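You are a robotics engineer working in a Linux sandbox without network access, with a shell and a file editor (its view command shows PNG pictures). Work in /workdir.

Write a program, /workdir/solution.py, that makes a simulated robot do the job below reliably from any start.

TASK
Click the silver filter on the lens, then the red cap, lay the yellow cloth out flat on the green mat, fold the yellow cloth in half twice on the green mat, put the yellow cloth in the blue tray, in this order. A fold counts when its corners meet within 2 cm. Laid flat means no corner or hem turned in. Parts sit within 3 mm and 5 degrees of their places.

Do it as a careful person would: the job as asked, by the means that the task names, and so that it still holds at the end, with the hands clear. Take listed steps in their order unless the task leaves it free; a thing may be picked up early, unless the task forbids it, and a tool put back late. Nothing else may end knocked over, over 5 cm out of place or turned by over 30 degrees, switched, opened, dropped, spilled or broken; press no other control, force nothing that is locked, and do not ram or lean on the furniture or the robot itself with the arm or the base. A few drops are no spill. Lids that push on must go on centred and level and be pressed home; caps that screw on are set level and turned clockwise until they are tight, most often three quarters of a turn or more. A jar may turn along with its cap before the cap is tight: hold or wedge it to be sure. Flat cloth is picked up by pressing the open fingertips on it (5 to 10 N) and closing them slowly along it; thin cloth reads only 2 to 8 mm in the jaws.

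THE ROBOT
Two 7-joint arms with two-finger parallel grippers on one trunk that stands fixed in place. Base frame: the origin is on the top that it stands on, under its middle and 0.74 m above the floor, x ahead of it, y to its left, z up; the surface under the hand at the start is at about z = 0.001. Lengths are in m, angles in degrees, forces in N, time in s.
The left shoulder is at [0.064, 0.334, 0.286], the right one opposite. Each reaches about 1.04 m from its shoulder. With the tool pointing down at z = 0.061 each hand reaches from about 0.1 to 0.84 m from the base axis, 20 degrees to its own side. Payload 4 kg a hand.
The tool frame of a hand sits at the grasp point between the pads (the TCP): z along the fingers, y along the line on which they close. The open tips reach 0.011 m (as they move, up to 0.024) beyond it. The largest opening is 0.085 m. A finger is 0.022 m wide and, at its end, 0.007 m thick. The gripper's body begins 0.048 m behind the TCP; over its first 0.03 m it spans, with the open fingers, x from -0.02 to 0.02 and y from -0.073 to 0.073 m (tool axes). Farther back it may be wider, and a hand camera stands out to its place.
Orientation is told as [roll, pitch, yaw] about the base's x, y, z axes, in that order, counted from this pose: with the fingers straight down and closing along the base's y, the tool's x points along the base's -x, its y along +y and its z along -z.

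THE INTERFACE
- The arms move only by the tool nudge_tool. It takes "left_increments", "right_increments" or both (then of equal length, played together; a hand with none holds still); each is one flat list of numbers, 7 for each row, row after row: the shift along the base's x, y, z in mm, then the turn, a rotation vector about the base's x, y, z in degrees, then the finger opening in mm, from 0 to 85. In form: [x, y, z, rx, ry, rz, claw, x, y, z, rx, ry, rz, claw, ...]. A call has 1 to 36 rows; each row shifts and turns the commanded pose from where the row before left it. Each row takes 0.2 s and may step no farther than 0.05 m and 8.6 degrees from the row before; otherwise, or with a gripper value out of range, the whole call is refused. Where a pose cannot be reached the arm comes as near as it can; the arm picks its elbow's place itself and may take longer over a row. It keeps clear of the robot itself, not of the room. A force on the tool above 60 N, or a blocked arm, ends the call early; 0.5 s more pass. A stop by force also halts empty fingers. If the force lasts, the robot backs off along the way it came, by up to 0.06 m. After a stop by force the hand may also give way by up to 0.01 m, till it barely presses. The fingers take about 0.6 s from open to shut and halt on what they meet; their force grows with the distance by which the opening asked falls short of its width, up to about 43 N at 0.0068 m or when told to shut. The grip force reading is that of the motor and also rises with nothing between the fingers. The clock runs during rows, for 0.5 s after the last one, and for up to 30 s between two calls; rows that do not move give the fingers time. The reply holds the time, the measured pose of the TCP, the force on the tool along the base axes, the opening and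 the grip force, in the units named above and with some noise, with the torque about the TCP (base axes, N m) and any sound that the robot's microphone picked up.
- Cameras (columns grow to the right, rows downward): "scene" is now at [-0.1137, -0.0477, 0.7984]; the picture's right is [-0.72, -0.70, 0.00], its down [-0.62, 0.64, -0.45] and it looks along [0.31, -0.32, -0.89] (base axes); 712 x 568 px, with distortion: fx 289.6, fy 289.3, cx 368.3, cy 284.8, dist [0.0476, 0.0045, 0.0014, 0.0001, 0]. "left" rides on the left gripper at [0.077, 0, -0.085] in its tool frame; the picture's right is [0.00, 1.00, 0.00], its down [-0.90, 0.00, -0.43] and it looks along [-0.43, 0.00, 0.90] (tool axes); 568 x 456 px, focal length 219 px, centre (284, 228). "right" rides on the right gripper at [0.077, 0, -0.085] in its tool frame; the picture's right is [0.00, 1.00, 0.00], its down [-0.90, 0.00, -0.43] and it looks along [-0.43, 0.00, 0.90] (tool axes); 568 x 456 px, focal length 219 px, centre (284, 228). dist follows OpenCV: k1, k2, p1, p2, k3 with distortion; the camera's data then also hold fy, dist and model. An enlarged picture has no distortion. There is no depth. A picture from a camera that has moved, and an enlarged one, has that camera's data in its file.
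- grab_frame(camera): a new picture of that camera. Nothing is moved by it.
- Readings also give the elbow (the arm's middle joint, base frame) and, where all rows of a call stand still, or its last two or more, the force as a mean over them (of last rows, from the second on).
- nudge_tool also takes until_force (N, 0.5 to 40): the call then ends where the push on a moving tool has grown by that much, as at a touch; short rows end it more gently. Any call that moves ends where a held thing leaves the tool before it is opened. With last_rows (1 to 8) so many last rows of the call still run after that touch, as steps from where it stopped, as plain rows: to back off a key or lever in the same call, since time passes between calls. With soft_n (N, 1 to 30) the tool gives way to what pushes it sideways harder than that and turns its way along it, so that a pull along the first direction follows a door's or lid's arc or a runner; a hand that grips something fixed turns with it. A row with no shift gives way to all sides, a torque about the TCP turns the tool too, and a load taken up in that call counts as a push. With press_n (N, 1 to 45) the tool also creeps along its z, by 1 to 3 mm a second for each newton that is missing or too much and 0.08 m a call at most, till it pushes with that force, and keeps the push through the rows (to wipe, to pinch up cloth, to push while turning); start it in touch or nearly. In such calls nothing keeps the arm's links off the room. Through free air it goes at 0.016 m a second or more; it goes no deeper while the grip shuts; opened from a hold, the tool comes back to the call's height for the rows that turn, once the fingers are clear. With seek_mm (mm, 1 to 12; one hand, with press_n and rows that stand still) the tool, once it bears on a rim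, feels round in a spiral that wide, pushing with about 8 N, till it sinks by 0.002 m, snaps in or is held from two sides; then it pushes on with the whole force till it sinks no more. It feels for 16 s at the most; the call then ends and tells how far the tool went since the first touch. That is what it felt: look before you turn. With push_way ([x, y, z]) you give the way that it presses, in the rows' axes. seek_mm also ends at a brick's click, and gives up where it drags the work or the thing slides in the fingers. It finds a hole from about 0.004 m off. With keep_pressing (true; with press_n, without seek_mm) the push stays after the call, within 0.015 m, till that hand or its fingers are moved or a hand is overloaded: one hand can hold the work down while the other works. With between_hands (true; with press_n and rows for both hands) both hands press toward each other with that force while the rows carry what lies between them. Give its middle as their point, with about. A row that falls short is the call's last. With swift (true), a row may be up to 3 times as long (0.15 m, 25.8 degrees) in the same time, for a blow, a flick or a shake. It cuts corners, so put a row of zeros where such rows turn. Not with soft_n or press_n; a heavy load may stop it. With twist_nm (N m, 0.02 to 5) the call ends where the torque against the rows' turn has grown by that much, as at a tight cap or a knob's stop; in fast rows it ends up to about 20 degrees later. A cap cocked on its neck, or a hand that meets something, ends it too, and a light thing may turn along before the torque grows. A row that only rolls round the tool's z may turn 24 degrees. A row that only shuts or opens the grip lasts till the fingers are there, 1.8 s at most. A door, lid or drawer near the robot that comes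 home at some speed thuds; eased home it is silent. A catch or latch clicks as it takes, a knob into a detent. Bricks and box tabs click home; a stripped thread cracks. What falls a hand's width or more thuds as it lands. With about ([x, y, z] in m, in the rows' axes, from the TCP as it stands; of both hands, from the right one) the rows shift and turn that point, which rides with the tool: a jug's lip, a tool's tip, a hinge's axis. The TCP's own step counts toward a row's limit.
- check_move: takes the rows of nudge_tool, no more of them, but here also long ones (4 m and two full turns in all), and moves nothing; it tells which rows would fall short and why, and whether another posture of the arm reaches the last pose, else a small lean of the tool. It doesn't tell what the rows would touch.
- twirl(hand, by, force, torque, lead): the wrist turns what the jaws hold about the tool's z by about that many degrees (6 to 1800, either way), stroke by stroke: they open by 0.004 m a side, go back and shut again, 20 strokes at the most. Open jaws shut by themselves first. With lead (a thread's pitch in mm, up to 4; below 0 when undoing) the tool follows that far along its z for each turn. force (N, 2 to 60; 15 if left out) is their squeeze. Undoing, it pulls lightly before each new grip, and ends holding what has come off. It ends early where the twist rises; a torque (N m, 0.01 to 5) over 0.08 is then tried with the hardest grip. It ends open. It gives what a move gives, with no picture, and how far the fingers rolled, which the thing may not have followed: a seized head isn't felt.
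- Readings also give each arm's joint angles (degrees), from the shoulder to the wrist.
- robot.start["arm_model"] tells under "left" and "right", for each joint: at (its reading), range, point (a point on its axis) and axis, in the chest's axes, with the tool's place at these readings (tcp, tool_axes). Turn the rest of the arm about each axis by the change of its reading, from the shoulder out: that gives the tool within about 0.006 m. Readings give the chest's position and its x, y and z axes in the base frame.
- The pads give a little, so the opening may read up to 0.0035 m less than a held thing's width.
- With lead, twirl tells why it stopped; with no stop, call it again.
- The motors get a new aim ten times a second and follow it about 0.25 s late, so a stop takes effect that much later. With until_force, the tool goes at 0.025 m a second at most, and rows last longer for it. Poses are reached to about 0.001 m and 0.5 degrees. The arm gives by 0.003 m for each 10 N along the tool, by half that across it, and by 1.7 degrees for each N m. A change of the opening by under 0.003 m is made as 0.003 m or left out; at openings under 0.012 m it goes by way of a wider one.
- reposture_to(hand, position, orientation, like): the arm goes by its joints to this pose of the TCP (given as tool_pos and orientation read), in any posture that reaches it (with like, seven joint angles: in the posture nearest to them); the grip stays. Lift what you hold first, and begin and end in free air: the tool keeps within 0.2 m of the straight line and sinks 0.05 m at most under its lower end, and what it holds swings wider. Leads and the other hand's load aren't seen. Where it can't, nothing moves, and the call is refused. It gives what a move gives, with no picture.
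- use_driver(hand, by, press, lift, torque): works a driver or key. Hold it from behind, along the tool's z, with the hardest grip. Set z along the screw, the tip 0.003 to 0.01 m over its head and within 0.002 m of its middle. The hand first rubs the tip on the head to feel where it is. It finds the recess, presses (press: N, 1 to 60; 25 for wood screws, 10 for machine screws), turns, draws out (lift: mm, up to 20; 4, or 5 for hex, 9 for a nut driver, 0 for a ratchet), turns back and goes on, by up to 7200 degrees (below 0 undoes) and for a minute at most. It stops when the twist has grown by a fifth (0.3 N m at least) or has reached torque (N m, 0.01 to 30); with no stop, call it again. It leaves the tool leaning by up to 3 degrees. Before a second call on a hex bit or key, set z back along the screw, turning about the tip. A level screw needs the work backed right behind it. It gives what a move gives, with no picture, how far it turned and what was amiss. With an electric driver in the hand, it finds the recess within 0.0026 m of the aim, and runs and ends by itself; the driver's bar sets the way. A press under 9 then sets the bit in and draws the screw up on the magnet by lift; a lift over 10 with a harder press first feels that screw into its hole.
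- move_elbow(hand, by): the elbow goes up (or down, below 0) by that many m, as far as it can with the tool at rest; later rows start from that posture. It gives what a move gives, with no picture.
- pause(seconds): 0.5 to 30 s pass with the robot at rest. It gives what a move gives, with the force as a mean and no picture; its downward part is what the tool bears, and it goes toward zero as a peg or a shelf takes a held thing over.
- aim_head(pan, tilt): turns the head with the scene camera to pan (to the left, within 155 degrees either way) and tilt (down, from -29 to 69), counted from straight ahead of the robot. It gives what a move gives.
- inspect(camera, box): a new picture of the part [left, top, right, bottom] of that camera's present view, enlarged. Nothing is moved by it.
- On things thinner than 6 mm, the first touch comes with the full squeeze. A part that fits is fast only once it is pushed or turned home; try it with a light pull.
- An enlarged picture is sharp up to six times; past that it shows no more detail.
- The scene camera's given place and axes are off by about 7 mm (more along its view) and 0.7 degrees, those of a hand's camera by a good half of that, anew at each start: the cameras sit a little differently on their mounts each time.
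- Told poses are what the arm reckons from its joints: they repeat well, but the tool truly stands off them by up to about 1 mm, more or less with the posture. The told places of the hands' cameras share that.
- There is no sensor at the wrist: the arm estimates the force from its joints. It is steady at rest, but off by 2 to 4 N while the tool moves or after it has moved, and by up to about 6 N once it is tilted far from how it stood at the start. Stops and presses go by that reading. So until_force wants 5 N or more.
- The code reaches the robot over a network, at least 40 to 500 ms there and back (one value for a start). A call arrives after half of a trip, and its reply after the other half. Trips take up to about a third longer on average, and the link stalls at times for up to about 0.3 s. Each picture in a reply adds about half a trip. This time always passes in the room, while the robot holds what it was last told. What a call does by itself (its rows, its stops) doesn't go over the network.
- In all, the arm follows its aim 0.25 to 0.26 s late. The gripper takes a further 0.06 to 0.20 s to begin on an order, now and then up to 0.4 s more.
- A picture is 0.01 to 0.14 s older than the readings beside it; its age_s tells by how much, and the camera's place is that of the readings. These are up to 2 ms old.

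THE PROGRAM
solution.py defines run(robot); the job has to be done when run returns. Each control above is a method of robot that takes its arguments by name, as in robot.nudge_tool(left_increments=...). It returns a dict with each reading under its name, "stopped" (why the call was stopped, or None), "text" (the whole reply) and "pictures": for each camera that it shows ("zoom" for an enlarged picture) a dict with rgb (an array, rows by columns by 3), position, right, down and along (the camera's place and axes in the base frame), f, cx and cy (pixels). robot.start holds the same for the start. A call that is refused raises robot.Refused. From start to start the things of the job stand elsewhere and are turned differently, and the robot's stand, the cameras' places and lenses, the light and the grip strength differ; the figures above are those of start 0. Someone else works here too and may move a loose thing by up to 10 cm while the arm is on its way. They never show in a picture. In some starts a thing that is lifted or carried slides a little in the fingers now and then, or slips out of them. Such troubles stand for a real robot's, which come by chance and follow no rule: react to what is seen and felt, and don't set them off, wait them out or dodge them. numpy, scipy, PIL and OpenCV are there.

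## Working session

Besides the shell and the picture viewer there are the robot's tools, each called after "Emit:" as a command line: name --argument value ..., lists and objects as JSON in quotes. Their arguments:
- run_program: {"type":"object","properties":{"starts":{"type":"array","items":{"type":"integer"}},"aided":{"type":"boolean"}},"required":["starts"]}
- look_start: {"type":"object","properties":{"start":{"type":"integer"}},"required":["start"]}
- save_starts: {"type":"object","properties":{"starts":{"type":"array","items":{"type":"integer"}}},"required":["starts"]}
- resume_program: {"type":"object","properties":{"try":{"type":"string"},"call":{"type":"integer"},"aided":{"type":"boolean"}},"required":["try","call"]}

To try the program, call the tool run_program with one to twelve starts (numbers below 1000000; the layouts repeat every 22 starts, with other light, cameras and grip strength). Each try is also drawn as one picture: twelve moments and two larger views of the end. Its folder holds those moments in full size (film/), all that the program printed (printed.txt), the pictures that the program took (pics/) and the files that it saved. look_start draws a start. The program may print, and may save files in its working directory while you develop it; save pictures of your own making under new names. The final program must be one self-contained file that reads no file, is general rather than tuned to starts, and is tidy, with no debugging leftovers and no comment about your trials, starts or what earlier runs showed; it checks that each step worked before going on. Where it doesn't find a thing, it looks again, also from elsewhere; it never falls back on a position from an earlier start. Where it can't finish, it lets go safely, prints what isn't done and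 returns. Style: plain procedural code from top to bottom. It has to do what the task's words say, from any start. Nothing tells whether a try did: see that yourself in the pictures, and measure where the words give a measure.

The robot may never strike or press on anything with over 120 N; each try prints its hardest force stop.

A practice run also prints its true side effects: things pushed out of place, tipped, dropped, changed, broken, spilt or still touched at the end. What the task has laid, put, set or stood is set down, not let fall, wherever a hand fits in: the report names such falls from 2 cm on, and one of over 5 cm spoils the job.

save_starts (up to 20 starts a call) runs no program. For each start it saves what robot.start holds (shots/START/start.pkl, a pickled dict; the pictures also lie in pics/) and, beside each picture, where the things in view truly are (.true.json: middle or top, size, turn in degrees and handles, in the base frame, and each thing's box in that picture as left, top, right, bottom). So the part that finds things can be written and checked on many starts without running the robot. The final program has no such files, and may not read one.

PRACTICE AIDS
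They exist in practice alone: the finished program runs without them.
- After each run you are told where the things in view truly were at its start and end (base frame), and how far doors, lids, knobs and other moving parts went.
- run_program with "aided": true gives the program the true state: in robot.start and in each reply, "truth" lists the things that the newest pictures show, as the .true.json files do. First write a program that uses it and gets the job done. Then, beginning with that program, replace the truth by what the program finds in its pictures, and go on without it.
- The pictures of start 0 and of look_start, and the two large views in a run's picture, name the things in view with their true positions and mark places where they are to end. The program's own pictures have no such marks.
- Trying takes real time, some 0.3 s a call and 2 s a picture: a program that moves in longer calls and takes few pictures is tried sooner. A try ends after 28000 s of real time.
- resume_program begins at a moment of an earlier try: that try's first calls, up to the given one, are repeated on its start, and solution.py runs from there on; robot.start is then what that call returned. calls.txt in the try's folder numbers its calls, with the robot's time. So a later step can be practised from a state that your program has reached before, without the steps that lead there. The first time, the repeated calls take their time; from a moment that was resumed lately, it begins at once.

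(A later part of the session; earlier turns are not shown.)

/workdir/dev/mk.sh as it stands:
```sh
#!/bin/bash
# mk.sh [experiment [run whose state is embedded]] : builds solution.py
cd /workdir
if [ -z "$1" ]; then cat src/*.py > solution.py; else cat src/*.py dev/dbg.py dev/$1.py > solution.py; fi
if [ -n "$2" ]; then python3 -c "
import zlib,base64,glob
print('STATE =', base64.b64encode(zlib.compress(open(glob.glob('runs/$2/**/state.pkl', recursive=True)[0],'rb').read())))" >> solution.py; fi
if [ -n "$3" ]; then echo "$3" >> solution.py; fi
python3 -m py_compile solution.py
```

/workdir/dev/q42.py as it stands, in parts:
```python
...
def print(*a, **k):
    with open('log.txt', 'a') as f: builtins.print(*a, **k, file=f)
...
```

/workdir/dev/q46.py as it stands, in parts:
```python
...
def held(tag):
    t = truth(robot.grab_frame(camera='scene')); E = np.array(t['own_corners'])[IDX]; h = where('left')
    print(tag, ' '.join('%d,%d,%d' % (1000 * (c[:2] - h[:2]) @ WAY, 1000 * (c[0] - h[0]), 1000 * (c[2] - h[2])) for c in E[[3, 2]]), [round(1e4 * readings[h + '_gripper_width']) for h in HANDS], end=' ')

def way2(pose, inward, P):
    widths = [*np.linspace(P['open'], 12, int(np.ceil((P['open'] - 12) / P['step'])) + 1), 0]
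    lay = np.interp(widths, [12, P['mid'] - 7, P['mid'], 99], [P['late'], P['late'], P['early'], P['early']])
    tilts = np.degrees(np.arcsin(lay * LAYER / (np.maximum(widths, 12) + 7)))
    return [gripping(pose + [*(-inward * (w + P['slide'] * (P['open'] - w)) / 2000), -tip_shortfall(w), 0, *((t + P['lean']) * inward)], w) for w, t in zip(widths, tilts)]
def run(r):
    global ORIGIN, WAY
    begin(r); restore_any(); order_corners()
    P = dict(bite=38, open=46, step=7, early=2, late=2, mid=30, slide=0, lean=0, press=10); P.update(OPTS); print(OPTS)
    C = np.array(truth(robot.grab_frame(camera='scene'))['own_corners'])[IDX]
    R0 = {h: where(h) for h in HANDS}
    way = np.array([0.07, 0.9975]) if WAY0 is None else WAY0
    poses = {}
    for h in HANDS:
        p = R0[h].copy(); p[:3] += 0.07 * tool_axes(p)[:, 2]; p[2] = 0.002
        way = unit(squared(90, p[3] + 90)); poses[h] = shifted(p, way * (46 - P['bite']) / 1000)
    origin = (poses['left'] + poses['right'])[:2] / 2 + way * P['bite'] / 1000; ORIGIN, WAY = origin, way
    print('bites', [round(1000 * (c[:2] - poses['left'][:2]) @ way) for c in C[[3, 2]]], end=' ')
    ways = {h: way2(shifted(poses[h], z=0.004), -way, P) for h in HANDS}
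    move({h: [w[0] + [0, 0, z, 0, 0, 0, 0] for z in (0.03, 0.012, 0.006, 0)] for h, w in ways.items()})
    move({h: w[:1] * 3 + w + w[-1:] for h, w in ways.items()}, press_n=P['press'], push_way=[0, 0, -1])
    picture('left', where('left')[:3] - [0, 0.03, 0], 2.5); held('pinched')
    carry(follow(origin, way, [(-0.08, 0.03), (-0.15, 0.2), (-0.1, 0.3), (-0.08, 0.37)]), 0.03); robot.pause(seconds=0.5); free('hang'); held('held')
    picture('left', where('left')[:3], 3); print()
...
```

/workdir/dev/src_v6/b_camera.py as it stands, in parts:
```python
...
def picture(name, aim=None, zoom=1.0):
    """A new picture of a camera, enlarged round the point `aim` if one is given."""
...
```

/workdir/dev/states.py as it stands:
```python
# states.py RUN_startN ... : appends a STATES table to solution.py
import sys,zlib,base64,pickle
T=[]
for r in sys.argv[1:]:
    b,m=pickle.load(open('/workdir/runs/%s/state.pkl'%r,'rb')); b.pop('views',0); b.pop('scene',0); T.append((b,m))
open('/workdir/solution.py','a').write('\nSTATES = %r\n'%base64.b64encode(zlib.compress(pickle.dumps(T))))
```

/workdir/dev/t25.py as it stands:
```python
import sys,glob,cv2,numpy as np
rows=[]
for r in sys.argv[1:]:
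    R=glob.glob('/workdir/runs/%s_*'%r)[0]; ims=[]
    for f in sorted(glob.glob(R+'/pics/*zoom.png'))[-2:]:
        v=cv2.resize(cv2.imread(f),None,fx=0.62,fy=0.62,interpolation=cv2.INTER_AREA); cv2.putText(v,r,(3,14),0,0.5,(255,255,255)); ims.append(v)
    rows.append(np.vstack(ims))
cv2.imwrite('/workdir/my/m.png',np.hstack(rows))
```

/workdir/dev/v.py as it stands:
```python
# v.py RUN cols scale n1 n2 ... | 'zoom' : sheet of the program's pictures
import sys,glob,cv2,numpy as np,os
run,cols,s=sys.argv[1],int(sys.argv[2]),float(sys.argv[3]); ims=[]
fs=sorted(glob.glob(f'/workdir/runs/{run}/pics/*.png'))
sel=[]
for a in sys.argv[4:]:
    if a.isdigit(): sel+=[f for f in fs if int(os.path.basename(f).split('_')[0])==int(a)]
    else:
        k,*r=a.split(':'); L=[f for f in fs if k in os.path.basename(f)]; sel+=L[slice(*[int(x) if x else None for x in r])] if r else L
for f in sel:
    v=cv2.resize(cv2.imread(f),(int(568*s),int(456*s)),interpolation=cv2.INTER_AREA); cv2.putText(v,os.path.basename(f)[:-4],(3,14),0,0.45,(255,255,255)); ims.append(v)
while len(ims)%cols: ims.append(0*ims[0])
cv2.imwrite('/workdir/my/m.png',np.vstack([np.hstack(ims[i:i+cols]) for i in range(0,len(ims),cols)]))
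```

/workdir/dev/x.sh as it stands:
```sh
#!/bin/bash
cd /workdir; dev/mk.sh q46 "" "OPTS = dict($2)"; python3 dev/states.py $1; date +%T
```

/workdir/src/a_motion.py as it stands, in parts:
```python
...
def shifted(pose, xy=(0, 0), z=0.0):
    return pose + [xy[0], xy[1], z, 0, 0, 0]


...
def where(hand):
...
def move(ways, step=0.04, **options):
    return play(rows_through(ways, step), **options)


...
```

Emit:
resume_program --try "118_start11" --call 106 --aided true

```text
start 11: the program ran to its end; ended at 303 s after 13 calls; force stops 0; side effects: lens cloth is still touched; picture: runs/125_start11/film.png
truly, at the start (base frame, m): zoom lens middle [0.29, -0.135, 0.033], turned 160.0 degrees; silver filter middle [0.143, -0.12, 0.011], turned -12.0 degrees; red cap middle [0.167, 0.017, 0.007], turned 60.0 degrees; yellow cloth middle [0.202, -0.45, 0.012], its own corners [[0.063, -0.529, 0.015], [0.211, -0.664, 0.003], [0.282, -0.356, 0.003], [0.266, -0.253, 0.011]], 43% lying open; green mat top [0.228, -0.43, 0.002], turned 90.0 degrees; lens tray top [0.16, -0.837, 0.004], turned -90.0 degrees; white stock carton middle [0.558, -0.6, 0.038], turned -84.0 degrees; white stock carton middle [0.57, -0.678, 0.038], turned -93.0 degrees; dusting brush middle [0.548, -0.481, 0.004], turned -65.0 degrees; dust blower middle [0.568, -0.37, 0.063], turned 90.0 degrees; white stock carton middle [0.558, -0.756, 0.038], turned -88.0 degrees; white stock carton middle [0.563, -0.24, 0.03], turned -86.0 degrees; white stock carton middle [0.57, -0.834, 0.038], turned -99.0 degrees
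truly, at the end (base frame, m): zoom lens middle [0.29, -0.135, 0.033], turned 160.0 degrees; silver filter middle [0.143, -0.12, 0.011], turned -12.0 degrees; red cap middle [0.167, 0.017, 0.007], turned 60.0 degrees; yellow cloth middle [0.37, -0.298, 0.212], its own corners [[0.433, -0.304, 0.016], [0.481, -0.289, 0.056], [0.429, -0.294, 0.379], [0.424, -0.277, 0.36]], 7% lying open; green mat top [0.228, -0.43, 0.002], turned 90.0 degrees; dust blower middle [0.568, -0.37, 0.063], turned 90.0 degrees; white stock carton middle [0.563, -0.24, 0.03], turned -86.0 degrees
{'early': 1.2, 'late': 1.2}
bites [33, 32] pinched 4,12,17 2,20,4 [109, 65] hang:y-92 z56,17(-20,-46) held 6,14,14 23,9,-4 [105, 24]
```

```bash
cd /workdir; dev/x.sh 118_start11 "early=2,late=0,mid=38"
```

```text
19:59:04
```

Emit:
resume_program --try "118_start11" --call 106 --aided true

```text
start 11: the program ran to its end; ended at 303 s after 13 calls; force stops 0; side effects: lens cloth is still touched; picture: runs/126_start11/film.png
truly, at the start (base frame, m): zoom lens middle [0.29, -0.135, 0.033], turned 160.0 degrees; silver filter middle [0.143, -0.12, 0.011], turned -12.0 degrees; red cap middle [0.167, 0.017, 0.007], turned 60.0 degrees; yellow cloth middle [0.202, -0.45, 0.012], its own corners [[0.063, -0.529, 0.015], [0.211, -0.664, 0.003], [0.282, -0.356, 0.003], [0.266, -0.253, 0.011]], 43% lying open; green mat top [0.228, -0.43, 0.002], turned 90.0 degrees; lens tray top [0.16, -0.837, 0.004], turned -90.0 degrees; white stock carton middle [0.558, -0.6, 0.038], turned -84.0 degrees; white stock carton middle [0.57, -0.678, 0.038], turned -93.0 degrees; dusting brush middle [0.548, -0.481, 0.004], turned -65.0 degrees; dust blower middle [0.568, -0.37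, 0.063], turned 90.0 degrees; white stock carton middle [0.558, -0.756, 0.038], turned -88.0 degrees; white stock carton middle [0.563, -0.24, 0.03], turned -86.0 degrees; white stock carton middle [0.57, -0.834, 0.038], turned -99.0 degrees
truly, at the end (base frame, m): zoom lens middle [0.29, -0.135, 0.033], turned 160.0 degrees; silver filter middle [0.143, -0.12, 0.011], turned -12.0 degrees; red cap middle [0.167, 0.017, 0.007], turned 60.0 degrees; yellow cloth middle [0.365, -0.296, 0.213], its own corners [[0.441, -0.325, 0.032], [0.445, -0.331, 0.04], [0.431, -0.277, 0.382], [0.427, -0.282, 0.35]], 5% lying open; green mat top [0.228, -0.43, 0.002], turned 90.0 degrees; white stock carton middle [0.563, -0.24, 0.03], turned -86.0 degrees; dust blower middle [0.568, -0.37, 0.063], turned 90.0 degrees
{'early': 2, 'late': 0, 'mid': 38}
bites [33, 32] pinched 14,18,26 18,17,5 [109, 27] hang:y-110 z41,32(4,-5) held 22,16,18 17,12,-13 [109, 24]
```

```bash
cd /workdir; python3 dev/t25.py 124 125 126
```

```text
(no output)
```

View /workdir/my/m.png

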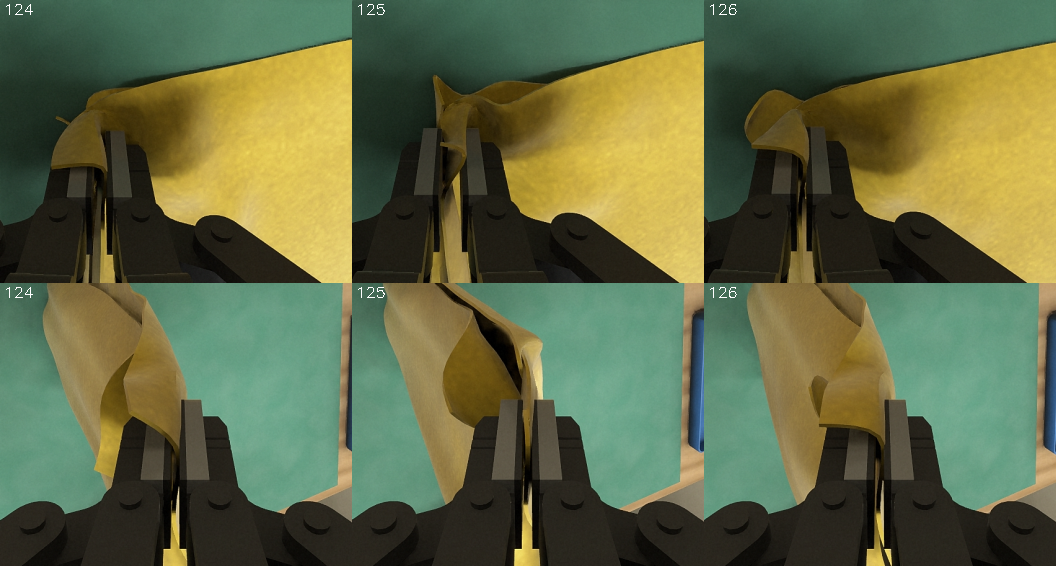

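```bash
cd /workdir; dev/x.sh 118_start11 "bite=56,open=62"
```

```text
20:01:07
```

Emit:
resume_program --try "118_start11" --call 106 --aided true

```text
start 11: the program ran to its end; ended at 303 s after 13 calls; force stops 0; side effects: lens cloth is still touched; picture: runs/127_start11/film.png
truly, at the start (base frame, m): zoom lens middle [0.29, -0.135, 0.033], turned 160.0 degrees; silver filter middle [0.143, -0.12, 0.011], turned -12.0 degrees; red cap middle [0.167, 0.017, 0.007], turned 60.0 degrees; yellow cloth middle [0.202, -0.45, 0.012], its own corners [[0.063, -0.529, 0.015], [0.211, -0.664, 0.003], [0.282, -0.356, 0.003], [0.266, -0.253, 0.011]], 43% lying open; green mat top [0.228, -0.43, 0.002], turned 90.0 degrees; lens tray top [0.16, -0.837, 0.004], turned -90.0 degrees; white stock carton middle [0.558, -0.6, 0.038], turned -84.0 degrees; white stock carton middle [0.57, -0.678, 0.038], turned -93.0 degrees; dusting brush middle [0.548, -0.481, 0.004], turned -65.0 degrees; dust blower middle [0.568, -0.37, 0.063], turned 90.0 degrees; white stock carton middle [0.558, -0.756, 0.038], turned -88.0 degrees; white stock carton middle [0.563, -0.24, 0.03], turned -86.0 degrees; white stock carton middle [0.57, -0.834, 0.038], turned -99.0 degrees
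truly, at the end (base frame, m): zoom lens middle [0.29, -0.135, 0.033], turned 160.0 degrees; silver filter middle [0.143, -0.12, 0.011], turned -12.0 degrees; red cap middle [0.167, 0.017, 0.007], turned 60.0 degrees; yellow cloth middle [0.361, -0.299, 0.224], its own corners [[0.429, -0.319, 0.035], [0.45, -0.319, 0.053], [0.442, -0.292, 0.377], [0.438, -0.292, 0.363]], 6% lying open; green mat top [0.228, -0.43, 0.002], turned 90.0 degrees; white stock carton middle [0.563, -0.24, 0.03], turned -86.0 degrees; dust blower middle [0.568, -0.37, 0.063], turned 90.0 degrees
{'bite': 56, 'open': 62}
bites [51, 50] pinched 6,27,13 9,23,0 [31, 51] hang:y-98 z53,35(-2,-22) held 7,27,13 7,23,0 [31, 31]
```

```bash
cd /workdir; dev/x.sh 118_start11 "bite=72,open=78"
```

```text
20:02:44
```

Emit:
resume_program --try "118_start11" --call 106 --aided true

```text
start 11: the program ran to its end; ended at 303 s after 13 calls; force stops 0; side effects: lens cloth is still touched; picture: runs/128_start11/film.png
truly, at the start (base frame, m): zoom lens middle [0.29, -0.135, 0.033], turned 160.0 degrees; silver filter middle [0.143, -0.12, 0.011], turned -12.0 degrees; red cap middle [0.167, 0.017, 0.007], turned 60.0 degrees; yellow cloth middle [0.202, -0.45, 0.012], its own corners [[0.063, -0.529, 0.015], [0.211, -0.664, 0.003], [0.282, -0.356, 0.003], [0.266, -0.253, 0.011]], 43% lying open; green mat top [0.228, -0.43, 0.002], turned 90.0 degrees; lens tray top [0.16, -0.837, 0.004], turned -90.0 degrees; white stock carton middle [0.558, -0.6, 0.038], turned -84.0 degrees; white stock carton middle [0.57, -0.678, 0.038], turned -93.0 degrees; dusting brush middle [0.548, -0.481, 0.004], turned -65.0 degrees; dust blower middle [0.568, -0.37, 0.063],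 turned 90.0 degrees; white stock carton middle [0.558, -0.756, 0.038], turned -88.0 degrees; white stock carton middle [0.563, -0.24, 0.03], turned -86.0 degrees; white stock carton middle [0.57, -0.834, 0.038], turned -99.0 degrees
truly, at the end (base frame, m): zoom lens middle [0.29, -0.135, 0.033], turned 160.0 degrees; silver filter middle [0.143, -0.12, 0.011], turned -12.0 degrees; red cap middle [0.167, 0.017, 0.007], turned 60.0 degrees; yellow cloth middle [0.372, -0.299, 0.245], its own corners [[0.455, -0.326, 0.068], [0.477, -0.33, 0.086], [0.438, -0.287, 0.365], [0.437, -0.291, 0.363]], 6% lying open; green mat top [0.228, -0.43, 0.002], turned 90.0 degrees; white stock carton middle [0.563, -0.24, 0.03], turned -86.0 degrees; dust blower middle [0.568, -0.37, 0.063], turned 90.0 degrees; dusting brush middle [0.548, -0.481, 0.004], turned -65.0 degrees
{'bite': 72, 'open': 78}
bites [67, 66] pinched 10,24,6 8,22,2 [48, 44] hang:y-94 z86,67(1,-21) held 12,22,2 8,21,0 [44, 44]
```

```bash
cd /workdir; dev/x.sh 118_start11 "bite=56,open=62,late=0,mid=40"
```

```text
20:04:40
```

Emit:
resume_program --try "118_start11" --call 106 --aided true

```text
start 11: the program ran to its end; ended at 303 s after 13 calls; force stops 0; side effects: lens cloth is still touched; picture: runs/129_start11/film.png
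truly, at the start (base frame, m): zoom lens middle [0.29, -0.135, 0.033], turned 160.0 degrees; silver filter middle [0.143, -0.12, 0.011], turned -12.0 degrees; red cap middle [0.167, 0.017, 0.007], turned 60.0 degrees; yellow cloth middle [0.202, -0.45, 0.012], its own corners [[0.063, -0.529, 0.015], [0.211, -0.664, 0.003], [0.282, -0.356, 0.003], [0.266, -0.253, 0.011]], 43% lying open; green mat top [0.228, -0.43, 0.002], turned 90.0 degrees; lens tray top [0.16, -0.837, 0.004], turned -90.0 degrees; white stock carton middle [0.558, -0.6, 0.038], turned -84.0 degrees; white stock carton middle [0.57, -0.678, 0.038], turned -93.0 degrees; dusting brush middle [0.548, -0.481, 0.004], turned -65.0 degrees; dust blower middle [0.568, -0.37, 0.063], turned 90.0 degrees; white stock carton middle [0.558, -0.756, 0.038], turned -88.0 degrees; white stock carton middle [0.563, -0.24, 0.03], turned -86.0 degrees; white stock carton middle [0.57, -0.834, 0.038], turned -99.0 degrees
truly, at the end (base frame, m): zoom lens middle [0.29, -0.135, 0.033], turned 160.0 degrees; silver filter middle [0.143, -0.12, 0.011], turned -12.0 degrees; red cap middle [0.167, 0.017, 0.007], turned 60.0 degrees; yellow cloth middle [0.359, -0.298, 0.223], its own corners [[0.426, -0.314, 0.033], [0.444, -0.312, 0.049], [0.443, -0.292, 0.375], [0.438, -0.295, 0.361]], 5% lying open; green mat top [0.228, -0.43, 0.002], turned 90.0 degrees; white stock carton middle [0.563, -0.24, 0.03], turned -86.0 degrees; dust blower middle [0.568, -0.37, 0.063], turned 90.0 degrees; dusting brush middle [0.548, -0.481, 0.004], turned -65.0 degrees
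{'bite': 56, 'open': 62, 'late': 0, 'mid': 40}
bites [51, 50] pinched 4,28,14 8,22,0 [31, 48] hang:y-95 z49,33(-5,-18) held 8,28,12 5,23,-1 [31, 41]
```

```bash
cd /workdir; python3 dev/t25.py 127 128 129
```

```text
(no output)
```

View /workdir/my/m.png

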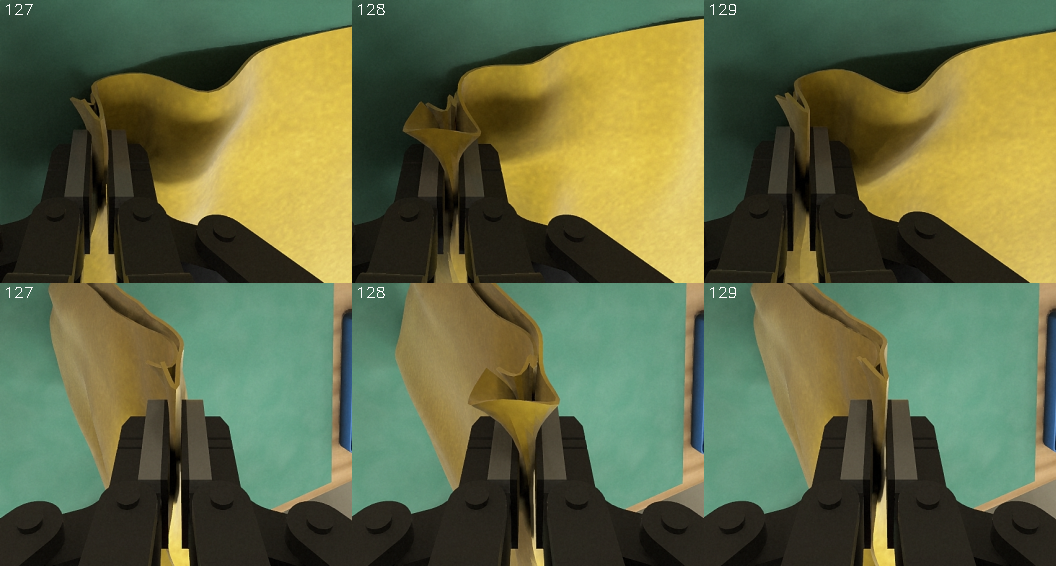

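```bash
cd /workdir; python3 - <<'E'
s=open('dev/q46.py').read()
s=s.replace("lean=0, press=10)","lean=0, press=10, out=0)").replace("    origin = (poses","    poses['left'][0] += P['out'] / 1000; print('inset', [round(1000 * (c[0] - poses['left'][0])) for c in C[[3, 2]]], end=' ')\n    origin = (poses")
open('dev/q46.py','w').write(s)
E
dev/x.sh 118_start11 "bite=46,open=54,out=17"
```

```text
20:07:17
```

Emit:
resume_program --try "118_start11" --call 106 --aided true

```text
start 11: the program ran to its end; ended at 303 s after 13 calls; force stops 0; side effects: lens cloth is still touched; picture: runs/130_start11/film.png
truly, at the start (base frame, m): zoom lens middle [0.29, -0.135, 0.033], turned 160.0 degrees; silver filter middle [0.143, -0.12, 0.011], turned -12.0 degrees; red cap middle [0.167, 0.017, 0.007], turned 60.0 degrees; yellow cloth middle [0.202, -0.45, 0.012], its own corners [[0.063, -0.529, 0.015], [0.211, -0.664, 0.003], [0.282, -0.356, 0.003], [0.266, -0.253, 0.011]], 43% lying open; green mat top [0.228, -0.43, 0.002], turned 90.0 degrees; lens tray top [0.16, -0.837, 0.004], turned -90.0 degrees; white stock carton middle [0.558, -0.6, 0.038], turned -84.0 degrees; white stock carton middle [0.57, -0.678, 0.038], turned -93.0 degrees; dusting brush middle [0.548, -0.481, 0.004], turned -65.0 degrees; dust blower middle [0.568, -0.37, 0.063], turned 90.0 degrees; white stock carton middle [0.558, -0.756, 0.038], turned -88.0 degrees; white stock carton middle [0.563, -0.24, 0.03], turned -86.0 degrees; white stock carton middle [0.57, -0.834, 0.038], turned -99.0 degrees
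truly, at the end (base frame, m): zoom lens middle [0.29, -0.135, 0.033], turned 160.0 degrees; silver filter middle [0.143, -0.12, 0.011], turned -12.0 degrees; red cap middle [0.167, 0.017, 0.007], turned 60.0 degrees; yellow cloth middle [0.362, -0.296, 0.224], its own corners [[0.436, -0.311, 0.036], [0.446, -0.311, 0.051], [0.439, -0.293, 0.378], [0.438, -0.299, 0.363]], 5% lying open; green mat top [0.228, -0.43, 0.002], turned 90.0 degrees; dust blower middle [0.568, -0.37, 0.063], turned 90.0 degrees; white stock carton middle [0.563, -0.24, 0.03], turned -86.0 degrees; dusting brush middle [0.548, -0.481, 0.004], turned -65.0 degrees
{'bite': 46, 'open': 54, 'out': 17}
inset [14, 12] bites [39, 39] pinched 2,8,15 0,5,0 [41, 31] hang:y-90 z51,36(0,-10) held 5,6,14 0,5,0 [41, 31]
```

```bash
cd /workdir; dev/x.sh 118_start11 "bite=56,open=62,out=23"
```

```text
20:09:00
```

Emit:
resume_program --try "118_start11" --call 106 --aided true

```text
start 11: the program ran to its end; ended at 304 s after 13 calls; force stops 0; side effects: lens cloth is still touched; picture: runs/131_start11/film.png
truly, at the start (base frame, m): zoom lens middle [0.29, -0.135, 0.033], turned 160.0 degrees; silver filter middle [0.143, -0.12, 0.011], turned -12.0 degrees; red cap middle [0.167, 0.017, 0.007], turned 60.0 degrees; yellow cloth middle [0.202, -0.45, 0.012], its own corners [[0.063, -0.529, 0.015], [0.211, -0.664, 0.003], [0.282, -0.356, 0.003], [0.266, -0.253, 0.011]], 43% lying open; green mat top [0.228, -0.43, 0.002], turned 90.0 degrees; lens tray top [0.16, -0.837, 0.004], turned -90.0 degrees; white stock carton middle [0.558, -0.6, 0.038], turned -84.0 degrees; white stock carton middle [0.57, -0.678, 0.038], turned -93.0 degrees; dusting brush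 middle [0.548, -0.481, 0.004], turned -65.0 degrees; dust blower middle [0.568, -0.37, 0.063], turned 90.0 degrees; white stock carton middle [0.558, -0.756, 0.038], turned -88.0 degrees; white stock carton middle [0.563, -0.24, 0.03], turned -86.0 degrees; white stock carton middle [0.57, -0.834, 0.038], turned -99.0 degrees
truly, at the end (base frame, m): zoom lens middle [0.29, -0.135, 0.033], turned 160.0 degrees; silver filter middle [0.143, -0.12, 0.011], turned -12.0 degrees; red cap middle [0.167, 0.017, 0.007], turned 60.0 degrees; yellow cloth middle [0.359, -0.297, 0.223], its own corners [[0.43, -0.318, 0.034], [0.448, -0.317, 0.051], [0.425, -0.281, 0.401], [0.438, -0.299, 0.362]], 7% lying open; green mat top [0.228, -0.43, 0.002], turned 90.0 degrees; dust blower middle [0.568, -0.37, 0.063], turned 90.0 degrees; white stock carton middle [0.563, -0.24, 0.03], turned -86.0 degrees; dusting brush middle [0.548, -0.481, 0.004], turned -65.0 degrees
{'bite': 56, 'open': 62, 'out': 23}
inset [9, 7] bites [49, 49] pinched 3,-7,42 0,0,-1 [31, 37] hang:y-98 z51,34(-2,-18) held 16,-12,37 0,0,-1 [31, 31]
```

```bash
cd /workdir; python3 dev/t25.py 130 131
```

```text
(no output)
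```

View /workdir/my/m.png

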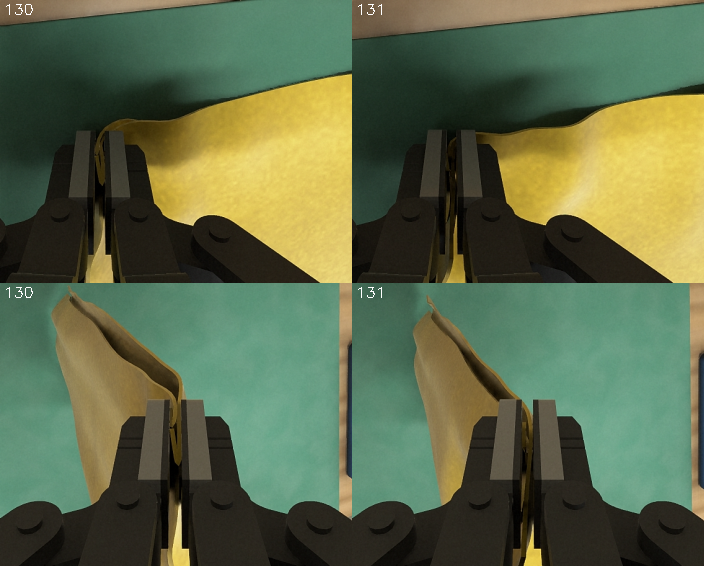

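```bash
cd /workdir; python3 - <<'E'
s=open('dev/q46.py').read()
s=s.replace("out=0)","out=0, pre=0)").replace("    move({h: [w[0] +","""    if P['pre']:
        for h in HANDS:
            first = way2(shifted(poses[h], z=0.004), -way, dict(P, early=0))[0]
            ways[h] = [first + [*(-way * d / 1000), 0, 0, 0, 0, 0] for d in np.linspace(0, P['pre'], 5)] + [w + [*(-way * P['pre'] / 1000), 0, 0, 0, 0, 0] for w in ways[h][:1] + ways[h]]
    move({h: [w[0] +""")
open('dev/q46.py','w').write(s)
E
dev/x.sh 118_start11 "bite=44,open=66,out=14,pre=16"
```

```text
20:11:36
```

Emit:
resume_program --try "118_start11" --call 106 --aided true

```text
start 11: the program ran to its end; ended at 304 s after 13 calls; force stops 0; side effects: lens cloth is still touched; picture: runs/132_start11/film.png
truly, at the start (base frame, m): zoom lens middle [0.29, -0.135, 0.033], turned 160.0 degrees; silver filter middle [0.143, -0.12, 0.011], turned -12.0 degrees; red cap middle [0.167, 0.017, 0.007], turned 60.0 degrees; yellow cloth middle [0.202, -0.45, 0.012], its own corners [[0.063, -0.529, 0.015], [0.211, -0.664, 0.003], [0.282, -0.356, 0.003], [0.266, -0.253, 0.011]], 43% lying open; green mat top [0.228, -0.43, 0.002], turned 90.0 degrees; lens tray top [0.16, -0.837, 0.004], turned -90.0 degrees; white stock carton middle [0.558, -0.6, 0.038], turned -84.0 degrees; white stock carton middle [0.57, -0.678, 0.038], turned -93.0 degrees; dusting brush middle [0.548, -0.481, 0.004], turned -65.0 degrees; dust blower middle [0.568, -0.37, 0.063], turned 90.0 degrees; white stock carton middle [0.558, -0.756, 0.038], turned -88.0 degrees; white stock carton middle [0.563, -0.24, 0.03], turned -86.0 degrees; white stock carton middle [0.57, -0.834, 0.038], turned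 -99.0 degrees
truly, at the end (base frame, m): zoom lens middle [0.29, -0.134, 0.033], turned 161.0 degrees; silver filter middle [0.143, -0.12, 0.011], turned -12.0 degrees; red cap middle [0.167, 0.017, 0.007], turned 60.0 degrees; yellow cloth middle [0.337, -0.293, 0.211], its own corners [[0.359, -0.314, 0.009], [0.436, -0.297, 0.042], [0.437, -0.287, 0.385], [0.384, -0.283, 0.272]], 7% lying open; green mat top [0.228, -0.43, 0.002], turned 90.0 degrees; dust blower middle [0.568, -0.37, 0.063], turned 90.0 degrees; white stock carton middle [0.563, -0.24, 0.03], turned -86.0 degrees; dusting brush middle [0.548, -0.481, 0.004], turned -65.0 degrees
{'bite': 44, 'open': 66, 'out': 14, 'pre': 16}
inset [16, 14] bites [37, 37] pinched 5,10,24 3,11,0 [44, 85] hang:y-103 z42,9(-23,-76) held 12,8,22 11,-44,-90 [41, 71]
```

```bash
cd /workdir; dev/x.sh 118_start11 "bite=46,open=54,out=14,early=0,late=0"
```

```text
20:13:36
```

Emit:
resume_program --try "118_start11" --call 106 --aided true

```text
start 11: the program ran to its end; ended at 302 s after 13 calls; force stops 0; side effects: lens cloth is still touched; picture: runs/133_start11/film.png
truly, at the start (base frame, m): zoom lens middle [0.29, -0.135, 0.033], turned 160.0 degrees; silver filter middle [0.143, -0.12, 0.011], turned -12.0 degrees; red cap middle [0.167, 0.017, 0.007], turned 60.0 degrees; yellow cloth middle [0.202, -0.45, 0.012], its own corners [[0.063, -0.529, 0.015], [0.211, -0.664, 0.003], [0.282, -0.356, 0.003], [0.266, -0.253, 0.011]], 43% lying open; green mat top [0.228, -0.43, 0.002], turned 90.0 degrees; lens tray top [0.16, -0.837, 0.004], turned -90.0 degrees; white stock carton middle [0.558, -0.6, 0.038], turned -84.0 degrees; white stock carton middle [0.57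, -0.678, 0.038], turned -93.0 degrees; dusting brush middle [0.548, -0.481, 0.004], turned -65.0 degrees; dust blower middle [0.568, -0.37, 0.063], turned 90.0 degrees; white stock carton middle [0.558, -0.756, 0.038], turned -88.0 degrees; white stock carton middle [0.563, -0.24, 0.03], turned -86.0 degrees; white stock carton middle [0.57, -0.834, 0.038], turned -99.0 degrees
truly, at the end (base frame, m): zoom lens middle [0.29, -0.135, 0.033], turned 160.0 degrees; silver filter middle [0.143, -0.12, 0.011], turned -12.0 degrees; red cap middle [0.167, 0.017, 0.007], turned 60.0 degrees; yellow cloth middle [0.344, -0.293, 0.22], its own corners [[0.396, -0.306, 0.024], [0.423, -0.304, 0.04], [0.431, -0.285, 0.391], [0.432, -0.296, 0.35]], 6% lying open; green mat top [0.228, -0.43, 0.002], turned 90.0 degrees; dust blower middle [0.568, -0.37, 0.063], turned 90.0 degrees; white stock carton middle [0.563, -0.24, 0.03], turned -86.0 degrees; dusting brush middle [0.548, -0.481, 0.004], turned -65.0 degrees
{'bite': 46, 'open': 54, 'out': 14, 'early': 0, 'late': 0}
inset [17, 15] bites [39, 39] pinched 3,4,32 3,10,-1 [48, 88] hang:y-96 z40,24(-4,-26) held 14,2,28 4,3,-12 [48, 75]
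```

```bash
cd /workdir; python3 dev/t25.py 132 133
```

```text
(no output)
```

View /workdir/my/m.png

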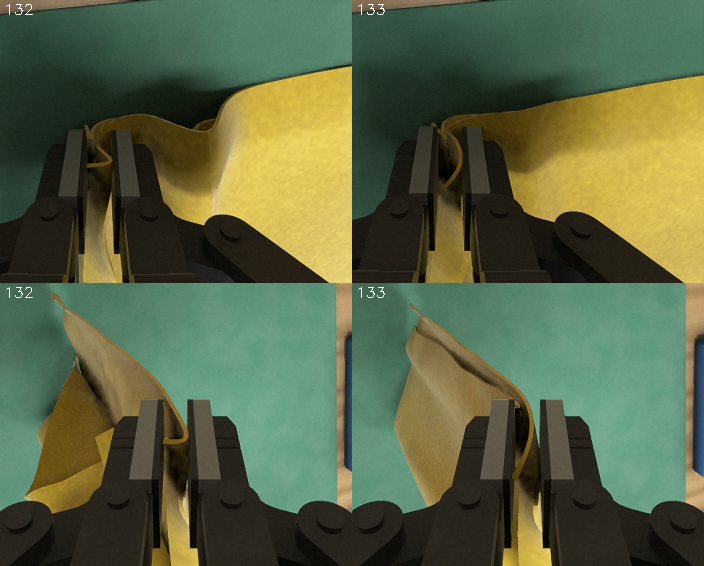

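```bash
cd /workdir; python3 - <<'E'
s=open('dev/q46.py').read()
s=s.replace("    move({h: w[:1] * 3 + w + w[-1:] for h, w in ways.items()}, press_n=P['press'], push_way=[0, 0, -1])\n","""    if P.get('film'):
        for i in range(len(ways['left'])):
            dz = {h: where(h)[2] - ways[h][i - 1][2] if i else 0 for h in HANDS}
            move({h: [w[i] + [0, 0, dz[h], 0, 0, 0, 0]] * (2 if i else 4) for h, w in ways.items()}, press_n=P['press'], push_way=[0, 0, -1], keep_pressing=True)
            picture('left', where('left')[:3] + [0, -0.012, 0.01], 4); held('w'); print(readings['left_force'], readings['left_moment'], np.round(where('left')[2:] * [1000, 1, 1, 1], 1))
    else: move({h: w[:1] * 3 + w + w[-1:] for h, w in ways.items()}, press_n=P['press'], push_way=[0, 0, -1])
""")
open('dev/q46.py','w').write(s)
E
dev/x.sh 118_start11 "bite=56,open=61,out=14,film=1"
```

```text
20:15:58
```

Emit:
resume_program --try "118_start11" --call 106 --aided true

```text
start 11: the program ran to its end; ended at 315 s after 39 calls; force stops 0; side effects: lens cloth is still touched; picture: runs/134_start11/film.png
truly, at the start (base frame, m): zoom lens middle [0.29, -0.135, 0.033], turned 160.0 degrees; silver filter middle [0.143, -0.12, 0.011], turned -12.0 degrees; red cap middle [0.167, 0.017, 0.007], turned 60.0 degrees; yellow cloth middle [0.202, -0.45, 0.012], its own corners [[0.063, -0.529, 0.015], [0.211, -0.664, 0.003], [0.282, -0.356, 0.003], [0.266, -0.253, 0.011]], 43% lying open; green mat top [0.228, -0.43, 0.002], turned 90.0 degrees; lens tray top [0.16, -0.837, 0.004], turned -90.0 degrees; white stock carton middle [0.558, -0.6, 0.038], turned -84.0 degrees; white stock carton middle [0.57, -0.678, 0.038], turned -93.0 degrees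; dusting brush middle [0.548, -0.481, 0.004], turned -65.0 degrees; dust blower middle [0.568, -0.37, 0.063], turned 90.0 degrees; white stock carton middle [0.558, -0.756, 0.038], turned -88.0 degrees; white stock carton middle [0.563, -0.24, 0.03], turned -86.0 degrees; white stock carton middle [0.57, -0.834, 0.038], turned -99.0 degrees
truly, at the end (base frame, m): zoom lens middle [0.29, -0.135, 0.033], turned 160.0 degrees; silver filter middle [0.143, -0.12, 0.011], turned -12.0 degrees; red cap middle [0.167, 0.017, 0.007], turned 60.0 degrees; yellow cloth middle [0.367, -0.297, 0.226], its own corners [[0.439, -0.318, 0.037], [0.465, -0.329, 0.065], [0.437, -0.293, 0.376], [0.43, -0.298, 0.361]], 6% lying open; green mat top [0.228, -0.43, 0.002], turned 90.0 degrees; white stock carton middle [0.563, -0.24, 0.03], turned -86.0 degrees; dust blower middle [0.568, -0.37, 0.063], turned 90.0 degrees; dusting brush middle [0.548, -0.481, 0.004], turned -65.0 degrees
{'bite': 56, 'open': 61, 'out': 14, 'film': 1}
inset [18, 16] bites [49, 49] w 20,14,19 19,12,5 [619, 615] [0.5, 0.3, 9.2] [0.2, 0.35, -0.12] [ -2.1 175.1   3.2  -1.9]
w 23,15,18 22,13,3 [551, 547] [0.7, 1.6, 10.5] [0.18, 0.47, -0.01] [ -0.7 175.    3.1  -2. ]
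w 22,14,20 22,12,2 [459, 479] [0.2, 2.5, 11.0] [0.45, 0.35, -0.04] [  0.6 175.    2.8  -2.2]
w 19,9,29 16,11,3 [381, 384] [3.1, 2.2, 10.0] [0.38, 0.42, -0.15] [  2.1 175.3   3.3  -2.6]
w 15,9,27 14,8,0 [309, 313] [4.3, 1.8, 9.6] [0.32, 0.4, -0.1] [  2.7 175.4   2.9  -3.1]
w 12,8,24 10,5,0 [241, 235] [2.8, 1.5, 9.9] [0.17, 0.36, -0.08] [  3.  174.8   2.5  -3.6]
w 6,9,14 8,2,0 [163, 180] [2.3, -0.8, 9.7] [0.21, 0.34, -0.06] [  3.5 175.3   2.8  -4.2]
w 3,9,14 3,1,0 [99, 105] [2.2, -0.3, 10.1] [0.25, 0.41, -0.08] [  3.7 175.1   2.5  -5.6]
w 1,8,14 1,0,0 [37, 37] [1.1, 2.6, 10.6] [0.16, 0.56, -0.1] [  3.6 175.1   2.7  -5.1]
pinched 1,8,14 1,0,0 [37, 37] hang:y-98 z65,38(2,-27) held 5,7,13 0,0,0 [31, 37]
```

```bash
cd /workdir; python3 dev/v.py 134_start11 3 0.75 zoom:0:9
```

```text
(no output)
```

View /workdir/my/m.png

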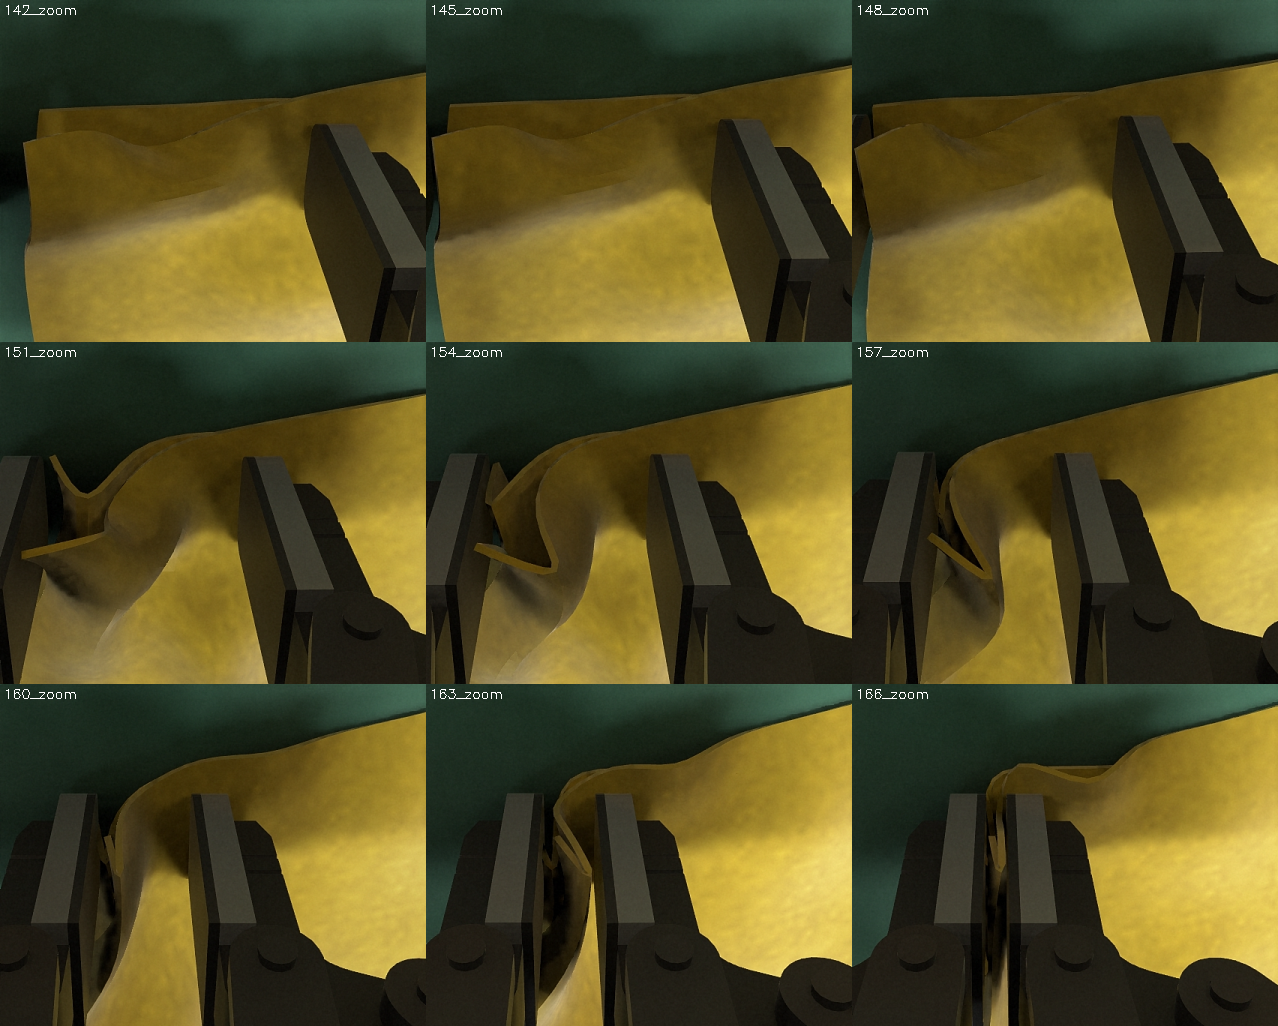

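```bash
cd /workdir; dev/x.sh 118_start11 "bite=74,open=79,out=15"
```

```text
20:18:52
```

Emit:
resume_program --try "118_start11" --call 106 --aided true

```text
start 11: the program ran to its end; ended at 303 s after 13 calls; force stops 0; side effects: lens cloth is still touched; picture: runs/135_start11/film.png
truly, at the start (base frame, m): zoom lens middle [0.29, -0.135, 0.033], turned 160.0 degrees; silver filter middle [0.143, -0.12, 0.011], turned -12.0 degrees; red cap middle [0.167, 0.017, 0.007], turned 60.0 degrees; yellow cloth middle [0.202, -0.45, 0.012], its own corners [[0.063, -0.529, 0.015], [0.211, -0.664, 0.003], [0.282, -0.356, 0.003], [0.266, -0.253, 0.011]], 43% lying open; green mat top [0.228, -0.43, 0.002], turned 90.0 degrees; lens tray top [0.16, -0.837, 0.004], turned -90.0 degrees; white stock carton middle [0.558, -0.6, 0.038], turned -84.0 degrees; white stock carton middle [0.57, -0.678, 0.038], turned -93.0 degrees; dusting brush middle [0.548, -0.481, 0.004], turned -65.0 degrees; dust blower middle [0.568, -0.37, 0.063], turned 90.0 degrees; white stock carton middle [0.558, -0.756, 0.038], turned -88.0 degrees; white stock carton middle [0.563, -0.24, 0.03], turned -86.0 degrees; white stock carton middle [0.57, -0.834, 0.038], turned -99.0 degrees
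truly, at the end (base frame, m): zoom lens middle [0.29, -0.135, 0.033], turned 160.0 degrees; silver filter middle [0.143, -0.12, 0.011], turned -12.0 degrees; red cap middle [0.167, 0.017, 0.007], turned 60.0 degrees; yellow cloth middle [0.358, -0.297, 0.252], its own corners [[0.429, -0.317, 0.069], [0.445, -0.316, 0.081], [0.434, -0.296, 0.367], [0.433, -0.298, 0.362]], 6% lying open; green mat top [0.228, -0.43, 0.002], turned 90.0 degrees; dust blower middle [0.568, -0.37, 0.063], turned 90.0 degrees; white stock carton middle [0.563, -0.24, 0.03], turned -86.0 degrees; dusting brush middle [0.548, -0.481, 0.004], turned -65.0 degrees
{'bite': 74, 'open': 79, 'out': 15}
inset [18, 16] bites [67, 67] pinched 1,5,5 1,4,0 [37, 44] hang:y-99 z81,69(-2,-16) held 3,4,4 1,3,0 [37, 44]
```

```bash
cd /workdir; dev/x.sh 118_start11 "bite=41,open=47,out=15,film=1"
```

```text
20:20:42
```

Emit:
resume_program --try "118_start11" --call 106 --aided true

```text
start 11: the program ran to its end; ended at 312 s after 33 calls; force stops 0; side effects: lens cloth is still touched; picture: runs/136_start11/film.png
truly, at the start (base frame, m): zoom lens middle [0.29, -0.135, 0.033], turned 160.0 degrees; silver filter middle [0.143, -0.12, 0.011], turned -12.0 degrees; red cap middle [0.167, 0.017, 0.007], turned 60.0 degrees; yellow cloth middle [0.202, -0.45, 0.012], its own corners [[0.063, -0.529, 0.015], [0.211, -0.664, 0.003], [0.282, -0.356, 0.003], [0.266, -0.253, 0.011]], 43% lying open; green mat top [0.228, -0.43, 0.002], turned 90.0 degrees; lens tray top [0.16, -0.837, 0.004], turned -90.0 degrees; white stock carton middle [0.558, -0.6, 0.038], turned -84.0 degrees; white stock carton middle [0.57, -0.678, 0.038], turned -93.0 degrees; dusting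 brush middle [0.548, -0.481, 0.004], turned -65.0 degrees; dust blower middle [0.568, -0.37, 0.063], turned 90.0 degrees; white stock carton middle [0.558, -0.756, 0.038], turned -88.0 degrees; white stock carton middle [0.563, -0.24, 0.03], turned -86.0 degrees; white stock carton middle [0.57, -0.834, 0.038], turned -99.0 degrees
truly, at the end (base frame, m): zoom lens middle [0.29, -0.135, 0.033], turned 160.0 degrees; silver filter middle [0.143, -0.12, 0.011], turned -12.0 degrees; red cap middle [0.167, 0.017, 0.007], turned 60.0 degrees; yellow cloth middle [0.37, -0.297, 0.217], its own corners [[0.437, -0.289, 0.02], [0.454, -0.319, 0.062], [0.444, -0.29, 0.383], [0.435, -0.281, 0.351]], 7% lying open; green mat top [0.228, -0.43, 0.002], turned 90.0 degrees; white stock carton middle [0.563, -0.24, 0.03], turned -86.0 degrees; dust blower middle [0.568, -0.37, 0.063], turned 90.0 degrees; dusting brush middle [0.548, -0.481, 0.004], turned -65.0 degrees
{'bite': 41, 'open': 47, 'out': 15, 'film': 1}
inset [15, 13] bites [34, 34] w 8,15,12 10,11,2 [473, 483] [-0.1, 0.0, 9.4] [0.33, 0.37, -0.11] [  0.8 174.9   3.1  -2.6]
w 12,15,12 15,11,1 [408, 411] [-1.1, 0.9, 10.0] [0.1, 0.4, -0.14] [  1.8 174.8   2.8  -2.5]
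w 15,14,13 16,9,0 [320, 316] [-0.3, 0.0, 11.1] [0.23, 0.41, -0.14] [  2.9 175.3   2.9  -3.2]
w 12,16,19 12,9,0 [245, 235] [1.8, -0.1, 10.1] [0.12, 0.42, -0.1] [  3.6 175.4   3.   -3.2]
w 9,15,21 11,8,-2 [177, 173] [2.3, 0.4, 10.5] [0.1, 0.46, -0.05] [  4.1 175.    2.8  -4.1]
w 4,15,22 7,6,0 [119, 116] [2.6, 1.8, 10.8] [0.05, 0.43, -0.12] [  3.9 174.8   2.7  -5.5]
w 0,12,18 8,7,-2 [92, 41] [1.0, 0.3, 9.8] [-0.06, 0.48, -0.03] [  5.2 175.2   2.3  -5.9]
pinched 0,12,18 8,7,-2 [92, 41] hang:y-75 z63,20(26,-18) held 7,13,21 15,4,-10 [82, 31]
```

```bash
cd /workdir; python3 dev/v.py 136_start11 3 0.7 zoom:0:9; cp my/m.png my/m2.png; python3 dev/t25.py 135
```

```text
(no output)
```

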